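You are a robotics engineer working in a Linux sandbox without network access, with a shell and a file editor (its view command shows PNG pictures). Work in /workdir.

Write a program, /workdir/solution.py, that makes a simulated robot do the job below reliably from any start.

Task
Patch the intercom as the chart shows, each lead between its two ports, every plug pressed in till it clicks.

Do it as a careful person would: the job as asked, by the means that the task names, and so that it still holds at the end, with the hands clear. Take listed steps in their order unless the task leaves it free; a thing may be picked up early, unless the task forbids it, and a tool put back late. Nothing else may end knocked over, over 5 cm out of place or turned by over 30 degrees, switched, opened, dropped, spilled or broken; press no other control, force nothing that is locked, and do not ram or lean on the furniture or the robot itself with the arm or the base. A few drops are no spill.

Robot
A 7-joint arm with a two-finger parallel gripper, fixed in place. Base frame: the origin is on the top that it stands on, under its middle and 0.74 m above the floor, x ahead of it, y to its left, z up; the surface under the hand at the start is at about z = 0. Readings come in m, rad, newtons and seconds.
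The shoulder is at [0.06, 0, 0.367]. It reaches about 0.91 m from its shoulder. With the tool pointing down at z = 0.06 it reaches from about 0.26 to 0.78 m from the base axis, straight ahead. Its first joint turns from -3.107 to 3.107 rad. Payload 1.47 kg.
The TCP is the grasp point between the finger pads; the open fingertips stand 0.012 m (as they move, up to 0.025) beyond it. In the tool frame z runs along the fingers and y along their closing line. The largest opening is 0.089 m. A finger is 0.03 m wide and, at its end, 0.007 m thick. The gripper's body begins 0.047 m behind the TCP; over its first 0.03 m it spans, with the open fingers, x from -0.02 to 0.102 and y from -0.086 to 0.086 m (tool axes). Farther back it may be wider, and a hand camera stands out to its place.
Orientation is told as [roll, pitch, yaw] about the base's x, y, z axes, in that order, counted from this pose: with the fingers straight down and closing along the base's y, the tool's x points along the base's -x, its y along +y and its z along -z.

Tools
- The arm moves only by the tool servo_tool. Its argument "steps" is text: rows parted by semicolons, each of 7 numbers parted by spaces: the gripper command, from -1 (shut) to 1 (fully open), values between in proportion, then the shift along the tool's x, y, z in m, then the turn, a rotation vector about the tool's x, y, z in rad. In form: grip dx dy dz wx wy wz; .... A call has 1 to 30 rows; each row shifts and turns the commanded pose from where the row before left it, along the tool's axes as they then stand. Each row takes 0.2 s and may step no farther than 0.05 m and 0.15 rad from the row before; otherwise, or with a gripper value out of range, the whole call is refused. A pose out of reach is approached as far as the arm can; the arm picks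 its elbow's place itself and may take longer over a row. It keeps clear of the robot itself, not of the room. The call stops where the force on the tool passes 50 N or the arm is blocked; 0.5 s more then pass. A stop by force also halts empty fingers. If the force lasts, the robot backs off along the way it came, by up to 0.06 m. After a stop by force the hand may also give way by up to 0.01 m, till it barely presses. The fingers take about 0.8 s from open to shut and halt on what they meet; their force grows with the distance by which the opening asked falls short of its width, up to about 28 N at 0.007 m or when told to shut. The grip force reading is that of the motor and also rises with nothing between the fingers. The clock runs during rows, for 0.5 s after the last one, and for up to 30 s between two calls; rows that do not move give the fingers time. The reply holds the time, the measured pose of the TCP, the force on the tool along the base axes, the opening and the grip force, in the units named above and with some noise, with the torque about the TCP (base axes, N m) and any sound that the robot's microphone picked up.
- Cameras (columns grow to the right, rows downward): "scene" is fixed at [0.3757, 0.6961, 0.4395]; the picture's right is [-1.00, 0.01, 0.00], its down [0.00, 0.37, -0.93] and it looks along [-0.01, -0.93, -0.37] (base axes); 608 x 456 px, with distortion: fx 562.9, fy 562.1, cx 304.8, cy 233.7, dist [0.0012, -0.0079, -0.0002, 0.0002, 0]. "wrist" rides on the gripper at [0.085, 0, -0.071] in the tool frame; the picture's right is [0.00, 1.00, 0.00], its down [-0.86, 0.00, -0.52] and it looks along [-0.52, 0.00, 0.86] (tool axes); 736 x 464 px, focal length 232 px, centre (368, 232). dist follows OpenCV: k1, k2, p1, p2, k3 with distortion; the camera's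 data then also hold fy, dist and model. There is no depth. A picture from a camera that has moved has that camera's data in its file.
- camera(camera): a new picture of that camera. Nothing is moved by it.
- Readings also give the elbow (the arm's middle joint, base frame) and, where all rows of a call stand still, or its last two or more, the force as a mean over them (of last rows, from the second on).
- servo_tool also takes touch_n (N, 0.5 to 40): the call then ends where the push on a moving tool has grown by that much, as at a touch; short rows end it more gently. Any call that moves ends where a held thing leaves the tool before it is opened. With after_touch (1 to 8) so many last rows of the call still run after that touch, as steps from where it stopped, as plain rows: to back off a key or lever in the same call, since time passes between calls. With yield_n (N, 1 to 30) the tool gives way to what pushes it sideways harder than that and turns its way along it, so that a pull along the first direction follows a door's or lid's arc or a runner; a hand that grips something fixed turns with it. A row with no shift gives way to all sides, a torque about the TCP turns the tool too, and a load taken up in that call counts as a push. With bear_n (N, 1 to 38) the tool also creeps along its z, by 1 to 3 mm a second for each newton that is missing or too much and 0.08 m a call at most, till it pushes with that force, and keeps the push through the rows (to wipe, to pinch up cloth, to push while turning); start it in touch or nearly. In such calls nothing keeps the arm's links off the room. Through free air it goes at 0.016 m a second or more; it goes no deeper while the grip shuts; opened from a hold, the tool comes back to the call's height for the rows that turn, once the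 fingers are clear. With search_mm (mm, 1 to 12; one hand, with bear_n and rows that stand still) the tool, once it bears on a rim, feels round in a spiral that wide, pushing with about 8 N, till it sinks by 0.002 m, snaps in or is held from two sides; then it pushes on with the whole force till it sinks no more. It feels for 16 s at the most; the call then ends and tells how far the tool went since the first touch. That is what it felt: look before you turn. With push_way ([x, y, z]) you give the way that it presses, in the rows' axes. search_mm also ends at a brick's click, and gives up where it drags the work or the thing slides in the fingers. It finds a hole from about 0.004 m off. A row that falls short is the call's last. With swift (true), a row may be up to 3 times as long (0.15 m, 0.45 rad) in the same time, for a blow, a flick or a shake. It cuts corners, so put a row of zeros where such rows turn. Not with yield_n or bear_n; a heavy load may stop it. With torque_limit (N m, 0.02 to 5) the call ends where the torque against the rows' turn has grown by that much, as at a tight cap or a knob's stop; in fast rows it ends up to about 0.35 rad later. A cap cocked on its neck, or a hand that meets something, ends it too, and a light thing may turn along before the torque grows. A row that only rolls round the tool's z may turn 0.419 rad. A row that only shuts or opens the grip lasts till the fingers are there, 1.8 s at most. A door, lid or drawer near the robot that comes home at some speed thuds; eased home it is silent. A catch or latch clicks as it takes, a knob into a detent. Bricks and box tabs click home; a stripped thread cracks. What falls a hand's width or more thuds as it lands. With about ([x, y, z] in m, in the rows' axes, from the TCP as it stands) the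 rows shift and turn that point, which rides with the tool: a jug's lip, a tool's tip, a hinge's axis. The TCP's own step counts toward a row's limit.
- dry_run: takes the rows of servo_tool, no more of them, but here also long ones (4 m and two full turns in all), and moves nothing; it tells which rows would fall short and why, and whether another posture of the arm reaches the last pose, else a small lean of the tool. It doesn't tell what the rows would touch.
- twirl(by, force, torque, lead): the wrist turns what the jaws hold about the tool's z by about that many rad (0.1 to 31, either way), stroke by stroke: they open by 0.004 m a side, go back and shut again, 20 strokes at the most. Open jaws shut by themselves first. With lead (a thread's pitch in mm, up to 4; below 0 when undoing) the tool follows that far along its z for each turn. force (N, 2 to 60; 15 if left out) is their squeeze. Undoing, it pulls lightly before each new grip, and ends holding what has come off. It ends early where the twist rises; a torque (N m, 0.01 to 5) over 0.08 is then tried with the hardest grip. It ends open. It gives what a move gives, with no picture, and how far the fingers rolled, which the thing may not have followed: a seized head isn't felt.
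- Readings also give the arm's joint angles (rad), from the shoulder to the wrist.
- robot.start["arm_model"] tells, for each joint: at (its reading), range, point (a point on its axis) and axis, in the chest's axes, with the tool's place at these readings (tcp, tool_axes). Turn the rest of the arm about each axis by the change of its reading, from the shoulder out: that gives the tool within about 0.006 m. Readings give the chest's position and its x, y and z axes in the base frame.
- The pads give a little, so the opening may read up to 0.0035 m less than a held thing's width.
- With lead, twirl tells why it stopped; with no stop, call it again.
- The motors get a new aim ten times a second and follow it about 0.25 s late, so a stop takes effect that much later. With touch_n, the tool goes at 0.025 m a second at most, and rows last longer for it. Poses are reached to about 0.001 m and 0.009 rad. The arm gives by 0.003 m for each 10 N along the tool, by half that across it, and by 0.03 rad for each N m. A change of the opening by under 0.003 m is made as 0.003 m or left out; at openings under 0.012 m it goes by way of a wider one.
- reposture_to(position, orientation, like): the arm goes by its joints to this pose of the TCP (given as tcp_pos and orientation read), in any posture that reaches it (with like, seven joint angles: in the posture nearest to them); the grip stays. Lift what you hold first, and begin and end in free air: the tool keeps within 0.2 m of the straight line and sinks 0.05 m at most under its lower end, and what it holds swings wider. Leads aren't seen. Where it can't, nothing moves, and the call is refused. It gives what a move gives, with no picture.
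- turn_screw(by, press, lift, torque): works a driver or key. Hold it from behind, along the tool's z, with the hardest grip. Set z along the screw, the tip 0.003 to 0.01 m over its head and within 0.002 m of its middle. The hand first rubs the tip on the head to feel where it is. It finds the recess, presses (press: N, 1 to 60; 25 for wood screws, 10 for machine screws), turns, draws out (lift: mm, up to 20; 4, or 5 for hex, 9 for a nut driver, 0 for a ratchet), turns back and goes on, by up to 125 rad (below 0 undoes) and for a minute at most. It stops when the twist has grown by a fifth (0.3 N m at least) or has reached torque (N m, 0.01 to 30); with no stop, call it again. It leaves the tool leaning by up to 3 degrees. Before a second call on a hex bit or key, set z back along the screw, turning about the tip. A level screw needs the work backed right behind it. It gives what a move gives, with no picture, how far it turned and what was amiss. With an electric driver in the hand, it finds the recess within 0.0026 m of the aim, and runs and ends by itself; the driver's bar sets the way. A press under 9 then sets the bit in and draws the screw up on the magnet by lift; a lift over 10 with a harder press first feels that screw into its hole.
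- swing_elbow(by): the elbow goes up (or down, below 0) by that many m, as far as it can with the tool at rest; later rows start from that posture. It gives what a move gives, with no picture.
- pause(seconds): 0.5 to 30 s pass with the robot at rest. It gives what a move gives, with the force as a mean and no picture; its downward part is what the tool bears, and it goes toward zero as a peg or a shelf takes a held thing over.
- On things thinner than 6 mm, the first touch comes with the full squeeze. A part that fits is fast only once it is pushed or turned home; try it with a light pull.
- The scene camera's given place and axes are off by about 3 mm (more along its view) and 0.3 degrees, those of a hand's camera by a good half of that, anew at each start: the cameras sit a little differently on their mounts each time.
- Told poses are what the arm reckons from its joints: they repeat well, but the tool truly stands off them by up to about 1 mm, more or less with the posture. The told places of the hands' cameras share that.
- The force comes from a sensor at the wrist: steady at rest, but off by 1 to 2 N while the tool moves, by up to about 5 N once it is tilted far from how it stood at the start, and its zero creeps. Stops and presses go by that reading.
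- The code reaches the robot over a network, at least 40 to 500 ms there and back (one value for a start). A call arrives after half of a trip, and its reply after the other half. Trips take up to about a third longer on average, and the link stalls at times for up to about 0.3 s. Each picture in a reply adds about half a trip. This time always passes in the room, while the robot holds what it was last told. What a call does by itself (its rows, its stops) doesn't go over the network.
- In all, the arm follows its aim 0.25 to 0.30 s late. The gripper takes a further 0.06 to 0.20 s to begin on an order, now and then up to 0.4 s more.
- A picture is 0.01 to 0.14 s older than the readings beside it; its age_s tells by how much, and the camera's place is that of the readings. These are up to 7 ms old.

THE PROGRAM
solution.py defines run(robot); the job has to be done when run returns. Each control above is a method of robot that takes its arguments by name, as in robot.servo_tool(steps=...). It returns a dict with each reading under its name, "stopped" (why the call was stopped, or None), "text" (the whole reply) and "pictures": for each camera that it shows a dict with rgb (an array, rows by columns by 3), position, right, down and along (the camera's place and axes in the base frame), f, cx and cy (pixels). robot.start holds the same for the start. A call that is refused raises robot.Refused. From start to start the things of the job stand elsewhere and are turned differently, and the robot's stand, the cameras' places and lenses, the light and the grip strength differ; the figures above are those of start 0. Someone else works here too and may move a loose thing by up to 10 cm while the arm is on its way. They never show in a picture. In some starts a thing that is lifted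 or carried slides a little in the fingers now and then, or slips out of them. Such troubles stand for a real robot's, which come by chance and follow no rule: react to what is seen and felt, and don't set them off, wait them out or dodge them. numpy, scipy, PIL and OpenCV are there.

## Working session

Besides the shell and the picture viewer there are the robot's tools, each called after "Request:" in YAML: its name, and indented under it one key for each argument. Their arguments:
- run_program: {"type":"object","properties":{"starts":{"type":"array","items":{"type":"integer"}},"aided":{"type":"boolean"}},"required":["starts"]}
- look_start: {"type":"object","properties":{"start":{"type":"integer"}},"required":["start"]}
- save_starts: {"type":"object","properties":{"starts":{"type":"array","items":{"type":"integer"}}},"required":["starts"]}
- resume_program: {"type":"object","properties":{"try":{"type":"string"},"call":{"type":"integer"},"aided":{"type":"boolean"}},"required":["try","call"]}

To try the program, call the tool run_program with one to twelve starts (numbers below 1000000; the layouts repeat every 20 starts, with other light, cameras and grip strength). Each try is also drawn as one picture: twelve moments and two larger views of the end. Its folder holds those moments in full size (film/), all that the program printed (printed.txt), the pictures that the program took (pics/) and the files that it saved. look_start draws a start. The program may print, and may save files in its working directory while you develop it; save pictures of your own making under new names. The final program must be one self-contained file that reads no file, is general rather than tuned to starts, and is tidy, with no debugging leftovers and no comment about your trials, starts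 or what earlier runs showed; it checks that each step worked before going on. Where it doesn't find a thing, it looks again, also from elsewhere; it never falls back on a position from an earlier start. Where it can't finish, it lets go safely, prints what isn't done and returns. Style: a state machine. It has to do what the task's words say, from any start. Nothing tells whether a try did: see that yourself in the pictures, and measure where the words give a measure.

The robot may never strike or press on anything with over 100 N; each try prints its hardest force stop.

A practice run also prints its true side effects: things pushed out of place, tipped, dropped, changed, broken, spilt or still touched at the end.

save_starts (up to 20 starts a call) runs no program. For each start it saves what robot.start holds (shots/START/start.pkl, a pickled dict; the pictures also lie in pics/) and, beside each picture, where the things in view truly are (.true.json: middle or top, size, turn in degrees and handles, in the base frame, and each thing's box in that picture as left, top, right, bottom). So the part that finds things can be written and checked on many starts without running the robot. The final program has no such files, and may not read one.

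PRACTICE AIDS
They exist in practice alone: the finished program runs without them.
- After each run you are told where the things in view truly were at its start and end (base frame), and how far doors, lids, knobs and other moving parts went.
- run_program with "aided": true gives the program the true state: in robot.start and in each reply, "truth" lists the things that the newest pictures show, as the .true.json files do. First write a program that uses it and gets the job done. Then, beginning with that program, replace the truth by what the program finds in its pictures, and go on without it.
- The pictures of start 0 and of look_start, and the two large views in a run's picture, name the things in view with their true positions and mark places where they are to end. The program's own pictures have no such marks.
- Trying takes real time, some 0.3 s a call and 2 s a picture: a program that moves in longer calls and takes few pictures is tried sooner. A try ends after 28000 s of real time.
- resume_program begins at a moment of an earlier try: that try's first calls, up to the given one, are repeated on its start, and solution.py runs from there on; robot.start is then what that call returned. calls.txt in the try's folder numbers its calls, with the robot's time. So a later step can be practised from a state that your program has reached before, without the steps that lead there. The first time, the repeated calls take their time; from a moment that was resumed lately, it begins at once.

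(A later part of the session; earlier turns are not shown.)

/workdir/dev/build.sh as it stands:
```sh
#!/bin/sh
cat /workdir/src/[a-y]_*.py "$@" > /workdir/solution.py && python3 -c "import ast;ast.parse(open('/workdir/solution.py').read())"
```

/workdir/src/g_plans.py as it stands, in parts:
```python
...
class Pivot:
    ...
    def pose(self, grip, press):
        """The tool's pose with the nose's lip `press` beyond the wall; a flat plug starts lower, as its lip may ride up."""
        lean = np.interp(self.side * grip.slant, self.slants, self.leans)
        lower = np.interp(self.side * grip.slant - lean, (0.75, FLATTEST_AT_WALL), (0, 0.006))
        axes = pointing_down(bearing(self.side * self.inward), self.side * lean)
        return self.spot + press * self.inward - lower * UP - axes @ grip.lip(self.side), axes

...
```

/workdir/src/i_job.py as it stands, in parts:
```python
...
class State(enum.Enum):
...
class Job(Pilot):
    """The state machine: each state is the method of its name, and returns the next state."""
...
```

```bash
cd /workdir && sh dev/build.sh && python3 -m pyflakes solution.py 2>&1 | head; python3 - <<'EOF'
import ast,re,collections
s=open('/workdir/solution.py').read(); t=ast.parse(s)
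words=collections.Counter(re.findall(r'\w+',s))
names=set()
for n in ast.walk(t):
    if isinstance(n,(ast.FunctionDef,ast.ClassDef)): names.add(n.name)
    if isinstance(n,ast.Name) and isinstance(n.ctx,ast.Store) and n.id.isupper(): names.add(n.id)
    if isinstance(n,ast.Attribute) and isinstance(n.ctx,ast.Store): names.add(n.attr)
print([n for n in names if words[n]<2 and n.upper() not in words])
for f in ast.walk(t):
    if isinstance(f,ast.FunctionDef):
        st={n.id for n in ast.walk(f) if isinstance(n,ast.Name) and isinstance(n.ctx,ast.Store)}|{a.arg for a in f.args.args}
        ld={n.id for n in ast.walk(f) if isinstance(n,ast.Name) and isinstance(n.ctx,ast.Load)}
        if st-ld-{'_','self'}: print(f.name,st-ld-{'_','self'})
print(max(len(l) for l in s.splitlines()),sum(len(l)>140 for l in s.splitlines()),len(s.splitlines()))
print([l for l in s.splitlines() if re.search(r'open\(|pickle|truth|print\(',l)])
EOF
```

```text
python3.13: No module named pyflakes
['run']
146 4 2097
['        print(f"Not done: the {colour} lead is not in port {port + 1} (from the left) of the {job.site.boxes[box].name} box.")', '        print("Not done: the boxes or the chart could not be made out, so nothing was patched.")']
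```

```bash
cd /workdir && rm -rf src_v8 && cp -r src src_v8
cat > dev/x_survey.py <<'EOF'


def run(robot):
    job=Job(robot); state=State.FIND_BOXES
    while state not in (State.DONE,State.CHOOSE):
        job.visits[state]+=1; state=getattr(job,state.name.lower())()
    want={(0,2):'red',(1,0):'red',(0,1):'orange',(1,4):'orange',(0,0):'yellow',(1,2):'yellow',(0,3):'green',(1,3):'green',(0,4):'blue',(1,1):'blue'}
    print('SURVEY',job.wiring==want,list(job.visits.values()),[b.pose.round(4).tolist() for b in job.site.boxes],sum(map(len,job.last_seen.values())))
EOF
sh dev/build.sh dev/x_survey.py
```

```text
(no output)
```

Request:
run_program:
  starts: [200,202,205,207,208,210,211,212,216,219,217,206]
  aided: true

```text
start 200: the program ran to its end; ended at 32 s after 21 calls; force stops 0; side effects: none; picture: runs/039_start200/film.png
truly, at the start (base frame, m): red patch lead middle [0.39, 0.085, 0.003]; red plug middle [0.29, 0.147, 0.007], turned -111.0 degrees; red plug middle [0.275, 0.107, 0.007], turned -111.0 degrees; blue patch lead middle [0.176, -0.455, 0.004]; blue plug middle [0.113, -0.355, 0.007], turned -136.0 degrees; blue plug middle [0.083, -0.387, 0.007], turned -140.0 degrees; yellow patch lead middle [0.501, -0.109, 0.003]; yellow plug middle [0.466, -0.034, 0.007], turned -143.0 degrees; yellow plug middle [0.432, -0.059, 0.007], turned -143.0 degrees; green patch lead middle [0.068, -0.379, 0.003]; green plug middle [0.001, -0.283, 0.007], turned -135.0 degrees; orange patch lead middle [0.583, -0.032, 0.003]; orange plug middle [0.556, 0.078, 0.007], turned -165.0 degrees; orange plug middle [0.515, 0.066, 0.007], turned -165.0 degrees; patch chart middle [0.5, -0.299, 0.133], turned -135.0 degrees
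truly, at the end (base frame, m): red patch lead middle [0.39, 0.085, 0.003]; red plug middle [0.29, 0.147, 0.007], turned -111.0 degrees; red plug middle [0.275, 0.107, 0.007], turned -111.0 degrees; blue patch lead middle [0.176, -0.455, 0.004]; blue plug middle [0.113, -0.355, 0.007], turned -136.0 degrees; blue plug middle [0.083, -0.387, 0.007], turned -140.0 degrees; yellow patch lead middle [0.501, -0.109, 0.003]; yellow plug middle [0.466, -0.034, 0.007], turned -143.0 degrees; yellow plug middle [0.432, -0.059, 0.007], turned -143.0 degrees; green patch lead middle [0.068, -0.379, 0.003]; green plug middle [0.001, -0.283, 0.007], turned -135.0 degrees; green plug middle [-0.029, -0.312, 0.007], turned -135.0 degrees; orange patch lead middle [0.583, -0.032, 0.003]; orange plug middle [0.556, 0.078, 0.007], turned -165.0 degrees; orange plug middle [0.515, 0.066, 0.007], turned -165.0 degrees; patch chart middle [0.5, -0.299, 0.133], turned -135.0 degrees
SURVEY True [1, 1, 1] [[0.2125, -0.1412, -0.7881], [0.3112, -0.2406, -0.7892]] 5

start 202: the program ran to its end; ended at 31 s after 18 calls; force stops 0; side effects: none; picture: runs/039_start202/film.png
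truly, at the start (base frame, m): red patch lead middle [0.513, 0.145, 0.003]; red plug middle [0.419, 0.215, 0.007], turned -116.0 degrees; red plug middle [0.401, 0.178, 0.007], turned -116.0 degrees; blue patch lead middle [0.104, -0.325, 0.003]; blue plug middle [0.108, -0.208, 0.007], turned -171.0 degrees; blue plug middle [0.066, -0.214, 0.007], turned -171.0 degrees; yellow patch lead middle [0.413, 0.08, 0.003]; yellow plug middle [0.303, 0.12, 0.007], turned -100.0 degrees; yellow plug middle [0.296, 0.079, 0.007], turned -100.0 degrees; green patch lead middle [0.115, -0.473, 0.003]; green plug middle [0.064, -0.367, 0.007], turned -144.0 degrees; green plug middle [0.03, -0.392, 0.007], turned -144.0 degrees; orange patch lead middle [0.717, 0.098, 0.003]; orange plug middle [0.622, 0.166, 0.007], turned -116.0 degrees; orange plug middle [0.605, 0.131, 0.007], turned -118.0 degrees; patch chart middle [0.46, -0.382, 0.133], turned -134.0 degrees
truly, at the end (base frame, m): red patch lead middle [0.513, 0.145, 0.003]; red plug middle [0.419, 0.215, 0.007], turned -116.0 degrees; red plug middle [0.401, 0.178, 0.007], turned -116.0 degrees; blue patch lead middle [0.104, -0.325, 0.003]; blue plug middle [0.108, -0.208, 0.007], turned -171.0 degrees; blue plug middle [0.066, -0.214, 0.007], turned -171.0 degrees; yellow patch lead middle [0.413, 0.08, 0.003]; yellow plug middle [0.303, 0.12, 0.007], turned -100.0 degrees; yellow plug middle [0.296, 0.079, 0.007], turned -100.0 degrees; green patch lead middle [0.115, -0.473, 0.003]; green plug middle [0.064, -0.367, 0.007], turned -144.0 degrees; green plug middle [0.03, -0.392, 0.007], turned -144.0 degrees; orange patch lead middle [0.717, 0.098, 0.003]; orange plug middle [0.622, 0.166, 0.007], turned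 -116.0 degrees; orange plug middle [0.605, 0.131, 0.007], turned -118.0 degrees; patch chart middle [0.46, -0.382, 0.133], turned -134.0 degrees
SURVEY True [1, 1, 1] [[0.2831, -0.0707, -0.7916], [0.3814, -0.1705, -0.7921]] 5

start 205: the program ran to its end; ended at 30 s after 19 calls; force stops 0; side effects: none; picture: runs/039_start205/film.png
truly, at the start (base frame, m): red patch lead middle [0.284, 0.393, 0.003]; red plug middle [0.209, 0.482, 0.007], turned -130.0 degrees; red plug middle [0.183, 0.45, 0.007], turned -130.0 degrees; blue patch lead middle [0.399, -0.081, 0.003]; blue plug middle [0.289, -0.042, 0.007], turned -99.0 degrees; blue plug middle [0.282, -0.083, 0.007], turned -99.0 degrees; yellow patch lead middle [0.275, 0.31, 0.005]; yellow plug middle [0.177, 0.348, 0.007], turned -122.0 degrees; yellow plug middle [0.155, 0.312, 0.007], turned -122.0 degrees; green patch lead middle [0.455, -0.162, 0.003]; green plug middle [0.341, -0.127, 0.007], turned -88.0 degrees; green plug middle [0.342, -0.169, 0.007], turned -88.0 degrees; orange patch lead middle [0.247, 0.579, 0.003]; orange plug middle [0.13, 0.577, 0.007], turned -79.0 degrees; orange plug middle [0.138, 0.536, 0.007], turned -79.0 degrees; patch chart middle [0.6, 0.06, 0.133], turned -92.0 degrees
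truly, at the end (base frame, m): red patch lead middle [0.284, 0.393, 0.003]; red plug middle [0.209, 0.482, 0.007], turned -130.0 degrees; red plug middle [0.183, 0.45, 0.007], turned -130.0 degrees; blue patch lead middle [0.399, -0.081, 0.003]; blue plug middle [0.289, -0.042, 0.007], turned -99.0 degrees; blue plug middle [0.282, -0.083, 0.007], turned -99.0 degrees; yellow patch lead middle [0.275, 0.31, 0.005]; yellow plug middle [0.177, 0.348, 0.007], turned -122.0 degrees; yellow plug middle [0.155, 0.312, 0.007], turned -122.0 degrees; green patch lead middle [0.455, -0.162, 0.003]; green plug middle [0.341, -0.127, 0.007], turned -88.0 degrees; green plug middle [0.342, -0.169, 0.007], turned -88.0 degrees; orange patch lead middle [0.247, 0.579, 0.003]; orange plug middle [0.13, 0.577, 0.007], turned -79.0 degrees; orange plug middle [0.138, 0.536, 0.007], turned -79.0 degrees; patch chart middle [0.6, 0.06, 0.133], turned -92.0 degrees
SURVEY True [1, 1, 1] [[0.2492, 0.1497, -0.0037], [0.3892, 0.1491, -0.0035]] 5

start 207: the program ran to its end; ended at 34 s after 19 calls; force stops 0; side effects: none; picture: runs/039_start207/film.png
truly, at the start (base frame, m): red patch lead middle [0.49, 0.131, 0.004]; red plug middle [0.376, 0.157, 0.007], turned -92.0 degrees; red plug middle [0.374, 0.115, 0.007], turned -92.0 degrees; blue patch lead middle [0.404, -0.497, 0.003]; blue plug middle [0.289, -0.477, 0.007], turned -90.0 degrees; blue plug middle [0.289, -0.519, 0.007], turned -90.0 degrees; yellow patch lead middle [0.338, 0.034, 0.003]; yellow plug middle [0.221, 0.041, 0.007], turned -83.0 degrees; yellow plug middle [0.226, -0.001, 0.007], turned -83.0 degrees; green patch lead middle [0.272, -0.533, 0.003]; green plug middle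 [0.157, -0.525, 0.007], turned -50.0 degrees; green plug middle [0.184, -0.557, 0.007], turned -50.0 degrees; orange patch lead middle [0.383, 0.158, 0.018]; orange plug middle [0.289, 0.171, 0.007], turned -103.0 degrees; orange plug middle [0.279, 0.131, 0.007], turned -103.0 degrees
truly, at the end (base frame, m): red patch lead middle [0.49, 0.131, 0.004]; red plug middle [0.376, 0.157, 0.007], turned -92.0 degrees; red plug middle [0.374, 0.115, 0.007], turned -92.0 degrees; blue patch lead middle [0.404, -0.497, 0.003]; blue plug middle [0.289, -0.477, 0.007], turned -90.0 degrees; blue plug middle [0.289, -0.519, 0.007], turned -90.0 degrees; yellow patch lead middle [0.338, 0.034, 0.003]; yellow plug middle [0.221, 0.041, 0.007], turned -83.0 degrees; yellow plug middle [0.226, -0.001, 0.007], turned -83.0 degrees; green patch lead middle [0.272, -0.533, 0.003]; orange patch lead middle [0.383, 0.158, 0.018]; orange plug middle [0.289, 0.171, 0.007], turned -103.0 degrees; orange plug middle [0.279, 0.131, 0.007], turned -103.0 degrees; patch chart middle [0.61, -0.183, 0.133], turned -90.0 degrees
SURVEY True [1, 1, 1] [[0.2493, -0.2501, 0.0046], [0.3891, -0.2497, 0.0037]] 5

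start 208: the program ran to its end; ended at 33 s after 18 calls; force stops 0; side effects: none; picture: runs/039_start208/film.png
truly, at the start (base frame, m): red patch lead middle [0.236, 0.239, 0.003]; red plug middle [0.168, 0.144, 0.007], turned -25.0 degrees; red plug middle [0.206, 0.126, 0.007], turned -25.0 degrees; blue patch lead middle [0.521, -0.206, 0.003]; blue plug middle [0.411, -0.247, 0.007], turned -33.0 degrees; blue plug middle [0.446, -0.27, 0.007], turned -33.0 degrees; yellow patch lead middle [0.308, 0.062, 0.003]; yellow plug middle [0.2, 0.039, 0.007], turned -81.0 degrees; yellow plug middle [0.206, -0.002, 0.007], turned -81.0 degrees; green patch lead middle [0.628, -0.298, 0.003]; green plug middle [0.511, -0.291, 0.007], turned -84.0 degrees; green plug middle [0.516, -0.332, 0.007], turned -84.0 degrees; orange patch lead middle [0.197, 0.385, 0.003]; orange plug middle [0.132, 0.287, 0.007], turned -23.0 degrees; orange plug middle [0.171, 0.271, 0.007], turned -23.0 degrees; patch chart middle [0.644, 0.148, 0.133], turned -48.0 degrees
truly, at the end (base frame, m): red patch lead middle [0.236, 0.239, 0.003]; red plug middle [0.168, 0.144, 0.007], turned -25.0 degrees; red plug middle [0.206, 0.126, 0.007], turned -25.0 degrees; blue patch lead middle [0.521, -0.206, 0.003]; blue plug middle [0.411, -0.247, 0.007], turned -33.0 degrees; blue plug middle [0.446, -0.27, 0.007], turned -33.0 degrees; yellow patch lead middle [0.308, 0.062, 0.003]; yellow plug middle [0.2, 0.039, 0.007], turned -81.0 degrees; yellow plug middle [0.206, -0.002, 0.007], turned -81.0 degrees; green patch lead middle [0.628, -0.298, 0.003]; green plug middle [0.511, -0.291, 0.007], turned -84.0 degrees; green plug middle [0.516, -0.332,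 0.007], turned -84.0 degrees; orange patch lead middle [0.197, 0.385, 0.003]; orange plug middle [0.132, 0.287, 0.007], turned -23.0 degrees; orange plug middle [0.171, 0.271, 0.007], turned -23.0 degrees; patch chart middle [0.644, 0.148, 0.133], turned -48.0 degrees
SURVEY True [1, 1, 1] [[0.4256, -0.0719, 0.7834], [0.5247, 0.0268, 0.7843]] 5

start 210: the program ran to its end; ended at 30 s after 20 calls; force stops 0; side effects: none; picture: runs/039_start210/film.png
truly, at the start (base frame, m): red patch lead middle [0.275, 0.232, 0.006]; blue patch lead middle [0.418, -0.249, 0.003]; blue plug middle [0.328, -0.209, 0.007], turned -80.0 degrees; blue plug middle [0.335, -0.251, 0.007], turned -80.0 degrees; yellow patch lead middle [0.382, 0.227, 0.003]; yellow plug middle [0.269, 0.197, 0.007], turned -65.0 degrees; yellow plug middle [0.287, 0.159, 0.007], turned -65.0 degrees; green patch lead middle [0.263, -0.314, 0.003]; green plug middle [0.159, -0.262, 0.007], turned -107.0 degrees; green plug middle [0.147, -0.302, 0.007], turned -107.0 degrees; orange patch lead middle [0.449, 0.362, 0.003]; orange plug middle [0.334, 0.381, 0.007], turned -89.0 degrees; orange plug middle [0.334, 0.339, 0.007], turned -89.0 degrees; patch chart middle [0.549, -0.124, 0.133], turned -88.0 degrees
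truly, at the end (base frame, m): red patch lead middle [0.275, 0.232, 0.006]; red plug middle [0.169, 0.268, 0.007], turned -107.0 degrees; red plug middle [0.156, 0.228, 0.007], turned -107.0 degrees; blue patch lead middle [0.418, -0.249, 0.003]; blue plug middle [0.328, -0.209, 0.007], turned -80.0 degrees; blue plug middle [0.335, -0.251, 0.007], turned -80.0 degrees; yellow patch lead middle [0.382, 0.227, 0.003]; yellow plug middle [0.269, 0.197, 0.007], turned -65.0 degrees; yellow plug middle [0.287, 0.159, 0.007], turned -65.0 degrees; green patch lead middle [0.263, -0.314, 0.003]; green plug middle [0.159, -0.262, 0.007], turned -107.0 degrees; green plug middle [0.147, -0.302, 0.007], turned -107.0 degrees; orange patch lead middle [0.449, 0.362, 0.003]; orange plug middle [0.334, 0.381, 0.007], turned -89.0 degrees; orange plug middle [0.334, 0.339, 0.007], turned -89.0 degrees; patch chart middle [0.549, -0.124, 0.133], turned -88.0 degrees
SURVEY True [1, 1, 1] [[0.2502, -0.0492, -0.0099], [0.3903, -0.0507, -0.0097]] 5

start 211: the program ran to its end; ended at 33 s after 17 calls; force stops 0; side effects: none; picture: runs/039_start211/film.png
truly, at the start (base frame, m): red patch lead middle [0.431, 0.193, 0.005]; red plug middle [0.325, 0.14, 0.007], turned -56.0 degrees; red plug middle [0.345, 0.122, 0.007], turned -63.0 degrees; blue patch lead middle [0.328, -0.476, 0.003]; blue plug middle [0.225, -0.42, 0.007], turned -108.0 degrees; blue plug middle [0.212, -0.46, 0.007], turned -108.0 degrees; yellow patch lead middle [0.334, 0.087, 0.003]; yellow plug middle [0.217, 0.077, 0.007], turned -72.0 degrees; yellow plug middle [0.23, 0.037, 0.007], turned -71.0 degrees; green patch lead middle [0.41, -0.516, 0.004]; green plug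 middle [0.294, -0.525, 0.007], turned -75.0 degrees; green plug middle [0.304, -0.566, 0.007], turned -75.0 degrees; orange patch lead middle [0.408, 0.229, 0.003]; orange plug middle [0.299, 0.265, 0.007], turned -94.0 degrees; orange plug middle [0.289, 0.225, 0.007], turned -97.0 degrees
truly, at the end (base frame, m): red patch lead middle [0.431, 0.193, 0.005]; red plug middle [0.325, 0.14, 0.007], turned -56.0 degrees; red plug middle [0.345, 0.122, 0.007], turned -63.0 degrees; blue patch lead middle [0.328, -0.476, 0.003]; blue plug middle [0.225, -0.42, 0.007], turned -108.0 degrees; blue plug middle [0.212, -0.46, 0.007], turned -108.0 degrees; yellow patch lead middle [0.334, 0.087, 0.003]; yellow plug middle [0.217, 0.077, 0.007], turned -72.0 degrees; yellow plug middle [0.23, 0.037, 0.007], turned -71.0 degrees; green patch lead middle [0.41, -0.516, 0.004]; green plug middle [0.294, -0.525, 0.007], turned -75.0 degrees; green plug middle [0.304, -0.566, 0.007], turned -75.0 degrees; orange patch lead middle [0.408, 0.229, 0.003]; orange plug middle [0.299, 0.265, 0.007], turned -94.0 degrees; orange plug middle [0.289, 0.225, 0.007], turned -97.0 degrees; patch chart middle [0.578, -0.262, 0.133], turned -97.0 degrees
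SURVEY True [1, 1, 1] [[0.2503, -0.2005, -0.0056], [0.3902, -0.2012, -0.0045]] 5

start 212: the program ran to its end; ended at 37 s after 19 calls; force stops 0; side effects: none; picture: runs/039_start212/film.png
truly, at the start (base frame, m): red patch lead middle [0.279, 0.515, 0.009]; red plug middle [0.164, 0.497, 0.007], turned -69.0 degrees; red plug middle [0.179, 0.458, 0.007], turned -69.0 degrees; blue patch lead middle [0.431, -0.117, 0.024]; blue plug middle [0.357, -0.093, 0.007], turned -89.0 degrees; blue plug middle [0.358, -0.135, 0.007], turned -89.0 degrees; yellow patch lead middle [0.286, 0.378, 0.003]; yellow plug middle [0.169, 0.385, 0.007], turned -83.0 degrees; yellow plug middle [0.174, 0.344, 0.007], turned -83.0 degrees; green patch lead middle [0.346, -0.17, 0.003]; green plug middle [0.227, -0.167, 0.007], turned -76.0 degrees; green plug middle [0.237, -0.208, 0.007], turned -76.0 degrees; orange patch lead middle [0.388, 0.497, 0.003]; orange plug middle [0.289, 0.559, 0.007], turned -112.0 degrees; orange plug middle [0.274, 0.519, 0.007], turned -112.0 degrees
truly, at the end (base frame, m): red patch lead middle [0.279, 0.515, 0.009]; red plug middle [0.164, 0.497, 0.007], turned -69.0 degrees; red plug middle [0.179, 0.458, 0.007], turned -69.0 degrees; blue patch lead middle [0.431, -0.117, 0.024]; blue plug middle [0.357, -0.093, 0.007], turned -89.0 degrees; blue plug middle [0.358, -0.135, 0.007], turned -89.0 degrees; yellow patch lead middle [0.286, 0.378, 0.003]; yellow plug middle [0.169, 0.385, 0.007], turned -83.0 degrees; yellow plug middle [0.174, 0.344, 0.007], turned -83.0 degrees; green patch lead middle [0.346, -0.17, 0.003]; green plug middle [0.227, -0.167, 0.007], turned -76.0 degrees; green plug middle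 [0.237, -0.208, 0.007], turned -76.0 degrees; orange patch lead middle [0.388, 0.497, 0.003]; orange plug middle [0.289, 0.559, 0.007], turned -112.0 degrees; orange plug middle [0.274, 0.519, 0.007], turned -112.0 degrees; patch chart middle [0.565, 0.112, 0.133], turned -97.0 degrees
SURVEY True [1, 1, 1] [[0.2496, 0.1498, -0.0017], [0.3896, 0.1497, -0.0008]] 5

start 216: the program ran to its end; ended at 36 s after 22 calls; force stops 0; side effects: none; picture: runs/039_start216/film.png
truly, at the start (base frame, m): red patch lead middle [0.243, 0.332, 0.008]; red plug middle [0.142, 0.371, 0.007], turned -100.0 degrees; red plug middle [0.135, 0.33, 0.007], turned -100.0 degrees; blue patch lead middle [0.297, -0.049, 0.003]; blue plug middle [0.182, -0.029, 0.007], turned -90.0 degrees; blue plug middle [0.183, -0.071, 0.007], turned -90.0 degrees; yellow patch lead middle [0.394, 0.42, 0.003]; yellow plug middle [0.284, 0.381, 0.007], turned -60.0 degrees; yellow plug middle [0.305, 0.344, 0.007], turned -60.0 degrees; green patch lead middle [0.422, -0.253, 0.003]; green plug middle [0.32, -0.197, 0.007], turned -109.0 degrees; green plug middle [0.307, -0.237, 0.007], turned -109.0 degrees; orange patch lead middle [0.276, 0.528, 0.003]; orange plug middle [0.17, 0.479, 0.007], turned -55.0 degrees; orange plug middle [0.195, 0.445, 0.007], turned -55.0 degrees; patch chart middle [0.594, 0.072, 0.133], turned -99.0 degrees
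truly, at the end (base frame, m): red patch lead middle [0.243, 0.332, 0.008]; red plug middle [0.142, 0.371, 0.007], turned -100.0 degrees; red plug middle [0.135, 0.33, 0.007], turned -100.0 degrees; blue patch lead middle [0.297, -0.049, 0.003]; blue plug middle [0.182, -0.029, 0.007], turned -90.0 degrees; blue plug middle [0.183, -0.071, 0.007], turned -90.0 degrees; yellow patch lead middle [0.394, 0.42, 0.003]; yellow plug middle [0.284, 0.381, 0.007], turned -60.0 degrees; yellow plug middle [0.305, 0.344, 0.007], turned -60.0 degrees; green patch lead middle [0.422, -0.253, 0.003]; green plug middle [0.32, -0.197, 0.007], turned -109.0 degrees; green plug middle [0.307, -0.237, 0.007], turned -109.0 degrees; orange patch lead middle [0.276, 0.528, 0.003]; orange plug middle [0.17, 0.479, 0.007], turned -55.0 degrees; orange plug middle [0.195, 0.445, 0.007], turned -55.0 degrees; patch chart middle [0.594, 0.072, 0.133], turned -99.0 degrees
SURVEY True [1, 1, 1] [[0.2495, 0.1506, -0.0004], [0.3894, 0.1504, -0.0007]] 5

start 219: the program ran to its end; ended at 36 s after 18 calls; force stops 0; side effects: none; picture: runs/039_start219/film.png
truly, at the start (base frame, m): red patch lead middle [0.2, 0.071, 0.004]; red plug middle [0.172, 0.005, 0.007], turned -70.0 degrees; red plug middle [0.186, -0.034, 0.007], turned -70.0 degrees; blue patch lead middle [0.558, -0.194, 0.003]; blue plug middle [0.464, -0.265, 0.007], turned -38.0 degrees; blue plug middle [0.497, -0.291, 0.007], turned -38.0 degrees; yellow patch lead middle [0.305, 0.144, 0.003]; yellow plug middle [0.224, 0.059, 0.007], turned -34.0 degrees; yellow plug middle [0.259, 0.036, 0.007], turned -34.0 degrees; green patch lead middle [0.768, -0.147, 0.003]; green plug middle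 [0.675, -0.222, 0.007], turned -28.0 degrees; green plug middle [0.712, -0.242, 0.007], turned -28.0 degrees; orange patch lead middle [0.272, 0.363, 0.003]; orange plug middle [0.188, 0.281, 0.007], turned -35.0 degrees; orange plug middle [0.222, 0.257, 0.007], turned -35.0 degrees; patch chart middle [0.694, 0.103, 0.133], turned -47.0 degrees
truly, at the end (base frame, m): red patch lead middle [0.2, 0.071, 0.004]; red plug middle [0.172, 0.005, 0.007], turned -70.0 degrees; red plug middle [0.186, -0.034, 0.007], turned -70.0 degrees; blue patch lead middle [0.558, -0.194, 0.003]; blue plug middle [0.464, -0.265, 0.007], turned -38.0 degrees; blue plug middle [0.497, -0.291, 0.007], turned -38.0 degrees; yellow patch lead middle [0.305, 0.144, 0.003]; yellow plug middle [0.224, 0.059, 0.007], turned -34.0 degrees; yellow plug middle [0.259, 0.036, 0.007], turned -34.0 degrees; green patch lead middle [0.768, -0.147, 0.003]; green plug middle [0.675, -0.222, 0.007], turned -28.0 degrees; green plug middle [0.712, -0.242, 0.007], turned -28.0 degrees; orange patch lead middle [0.272, 0.363, 0.003]; orange plug middle [0.188, 0.281, 0.007], turned -35.0 degrees; orange plug middle [0.222, 0.257, 0.007], turned -35.0 degrees; patch chart middle [0.694, 0.103, 0.133], turned -47.0 degrees
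SURVEY True [1, 1, 1] [[0.4242, -0.0706, 0.7833], [0.5233, 0.0281, 0.7839]] 5

start 217: the program ran to its end; ended at 40 s after 20 calls; force stops 0; side effects: none; picture: runs/039_start217/film.png
truly, at the start (base frame, m): red patch lead middle [0.165, 0.327, 0.003]; red plug middle [0.055, 0.366, 0.007], turned -99.0 degrees; red plug middle [0.048, 0.324, 0.007], turned -99.0 degrees; blue patch lead middle [0.383, -0.123, 0.003]; blue plug middle [0.27, -0.119, 0.007], turned -66.0 degrees; blue plug middle [0.287, -0.157, 0.007], turned -66.0 degrees; yellow patch lead middle [0.39, 0.349, 0.003]; yellow plug middle [0.287, 0.294, 0.007], turned -51.0 degrees; yellow plug middle [0.313, 0.261, 0.007], turned -51.0 degrees; green patch lead middle [0.345, -0.269, 0.003]; orange patch lead middle [0.312, 0.508, 0.003]; orange plug middle [0.203, 0.55, 0.007], turned -101.0 degrees; orange plug middle [0.196, 0.508, 0.007], turned -101.0 degrees
truly, at the end (base frame, m): red patch lead middle [0.165, 0.327, 0.003]; red plug middle [0.055, 0.366, 0.007], turned -99.0 degrees; red plug middle [0.048, 0.324, 0.007], turned -99.0 degrees; blue patch lead middle [0.383, -0.123, 0.003]; blue plug middle [0.27, -0.119, 0.007], turned -66.0 degrees; blue plug middle [0.287, -0.157, 0.007], turned -66.0 degrees; yellow patch lead middle [0.39, 0.349, 0.003]; yellow plug middle [0.287, 0.294, 0.007], turned -51.0 degrees; yellow plug middle [0.313, 0.261, 0.007], turned -51.0 degrees; green patch lead middle [0.345, -0.269, 0.003]; green plug middle [0.228, -0.265, 0.007], turned -82.0 degrees; green plug middle [0.234, -0.307, 0.007], turned -82.0 degrees; orange patch lead middle [0.312, 0.508, 0.003]; orange plug middle [0.203, 0.55, 0.007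], turned -101.0 degrees; orange plug middle [0.196, 0.508, 0.007], turned -101.0 degrees; patch chart middle [0.525, 0.082, 0.133], turned -85.0 degrees
SURVEY True [1, 1, 1] [[0.1998, 0.1005, 0.0023], [0.3398, 0.1009, 0.0013]] 5

start 206: the program ran to its end; ended at 33 s after 21 calls; force stops 0; side effects: none; picture: runs/039_start206/film.png
truly, at the start (base frame, m): red patch lead middle [0.231, 0.469, 0.003]; red plug middle [0.124, 0.516, 0.007], turned -103.0 degrees; red plug middle [0.114, 0.475, 0.007], turned -103.0 degrees; blue patch lead middle [0.331, 0.0, 0.003]; blue plug middle [0.238, 0.07, 0.007], turned -117.0 degrees; blue plug middle [0.219, 0.032, 0.007], turned -117.0 degrees; yellow patch lead middle [0.239, 0.41, 0.005]; yellow plug middle [0.154, 0.405, 0.007], turned -117.0 degrees; yellow plug middle [0.135, 0.368, 0.007], turned -117.0 degrees; green patch lead middle [0.39, -0.125, 0.003]; green plug middle [0.291, -0.063, 0.007], turned -112.0 degrees; green plug middle [0.275, -0.102, 0.007], turned -112.0 degrees; orange patch lead middle [0.214, 0.637, 0.003]; orange plug middle [0.097, 0.642, 0.007], turned -82.0 degrees; orange plug middle [0.103, 0.6, 0.007], turned -82.0 degrees; patch chart middle [0.611, 0.195, 0.133], turned -93.0 degrees
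truly, at the end (base frame, m): red patch lead middle [0.231, 0.469, 0.003]; red plug middle [0.124, 0.516, 0.007], turned -103.0 degrees; red plug middle [0.114, 0.475, 0.007], turned -103.0 degrees; blue patch lead middle [0.331, 0.0, 0.003]; blue plug middle [0.238, 0.07, 0.007], turned -117.0 degrees; blue plug middle [0.219, 0.032, 0.007], turned -117.0 degrees; yellow patch lead middle [0.239, 0.41, 0.005]; yellow plug middle [0.154, 0.405, 0.007], turned -117.0 degrees; yellow plug middle [0.135, 0.368, 0.007], turned -117.0 degrees; green patch lead middle [0.39, -0.125, 0.003]; green plug middle [0.291, -0.063, 0.007], turned -112.0 degrees; green plug middle [0.275, -0.102, 0.007], turned -112.0 degrees; orange patch lead middle [0.214, 0.637, 0.003]; orange plug middle [0.097, 0.642, 0.007], turned -82.0 degrees; orange plug middle [0.103, 0.6, 0.007], turned -82.0 degrees; patch chart middle [0.611, 0.195, 0.133], turned -93.0 degrees
SURVEY True [1, 1, 1] [[0.2502, 0.2499, -0.0019], [0.3902, 0.2497, -0.0004]] 5
```

```bash
cd /workdir && sh dev/build.sh && wc -l solution.py && python -c "import ast;ast.parse(open('solution.py').read());print('ok')" && diff -rq src src_v8; grep -n "open(\|np.save\|imwrite\|pickle\|truth" solution.py; tail -60 solution.py
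```

```text
2097 solution.py
ok
        """Looks whether all the plugs that have clicked are still in their ports."""
        arm, site = self.arm, self.site
        if arm.pops > self.pops_looked_into:
            self.firmed.clear()
        self.pops_looked_into = arm.pops
        views = self.plug_views = self.look_round(site.between_boxes() + 0.06 * UP, 4, half_size=0.07)
        self.climb(0.28)
        for key, colour in list(site.seated.items()):
            rise = shift_seen(views, colour, seated_plug(site, key), site, UP[None]) if views else [0]
            if rise is None or rise[0] > 0.006:
                del site.seated[key]
                self.last_seen[colour] = [self.port_point(key)]
        if self.ports_to_try() or arm.pops > self.pops_looked_into:
            return State.CHOOSE
        return State.FIRM if views and site.seated.keys() - self.firmed else State.DONE

    def firm(self):
        """Presses a plug once more on its shoulder, as a tug on its cable may have drawn it part of the way out.

        The fingers are shut for this, so that no cable gets between them. If one catches all the same, the round begins anew."""
        site, left = self.site, sorted(self.site.seated.keys() - self.firmed)
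        if not left or self.arm.pops > self.pops_looked_into:
            return State.INSPECT
        key, shrugs = left[0], self.shrugs
        plug, bad = seated_plug(site, key), self.bad_sides[key]
        cables = np.vstack(split(clutter(self.plug_views, site, [plug], plug.middle, 0.045, 0.16), site.seated[key], plug))
        options = sorted(shoulder_presses(site, key, cables),
                         key=lambda option: option[0] + 2 * sum(np.linalg.norm(option[1].spot - spot) < 0.005 for spot in bad))
        press = next((press for _, press in options[:16] if self.travel(at_height(press.pose, OVER_LOOPS))), None)
        if press is None or self.bear_on(press.pose, len(bad) > 2) or len(bad) > 4:
            self.firmed.add(key)
        self.climb(OVER_LOOPS)
        if self.shrugs > shrugs and self.visits[State.FIRM] < 40:
            self.firmed.clear()
        if press is not None and key not in self.firmed:
            bad.append(press.spot)
        return State.FIRM

    def bear_on(self, pose, regardless):
        """Comes down with the shut fingers to a pose and pushes there; true if they came to a firm stop at its height."""
        arm, level = self.arm, pose[0][2]
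        arm.jaws(0)
        if arm.opening > 0.002:
            arm.jaws(LOOKING_OPENING)
            return False
        if arm.follow([at_height(pose, level + 0.014)], step=0.005, touch_n=4):
            arm.follow([at_height(pose, level - 0.003)], step=0.002, touch_n=4)
        if arm.position[2] > level + (0.016 if regardless else 0.007):
            return False
        arm.follow([at_height(pose, level - 0.008)], step=0.001, touch_n=22)
        return -0.003 < arm.position[2] - level < 0.001


def run(robot):
    job = Job(robot)
    job.work()
    for (box, port), colour in job.open_ports().items():
        print(f"Not done: the {colour} lead is not in port {port + 1} (from the left) of the {job.site.boxes[box].name} box.")
    if not job.wiring:
        print("Not done: the boxes or the chart could not be made out, so nothing was patched.")
```

```bash
cd /workdir && cp solution.py /workdir/solution_v8_clean.py && md5sum solution.py && ls -d tries/* runs/* 2>/dev/null | tail -5; ls
```

```text
15ba46b38e1620f15de25aacf7ababc7  solution.py
runs/039_start211
runs/039_start212
runs/039_start216
runs/039_start217
runs/039_start219
dev
pics
runs
shots
solution.py
solution_v8_clean.py
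src
src_v1
src_v2
src_v3
src_v4
src_v5
src_v6
src_v7
src_v8
start0
```

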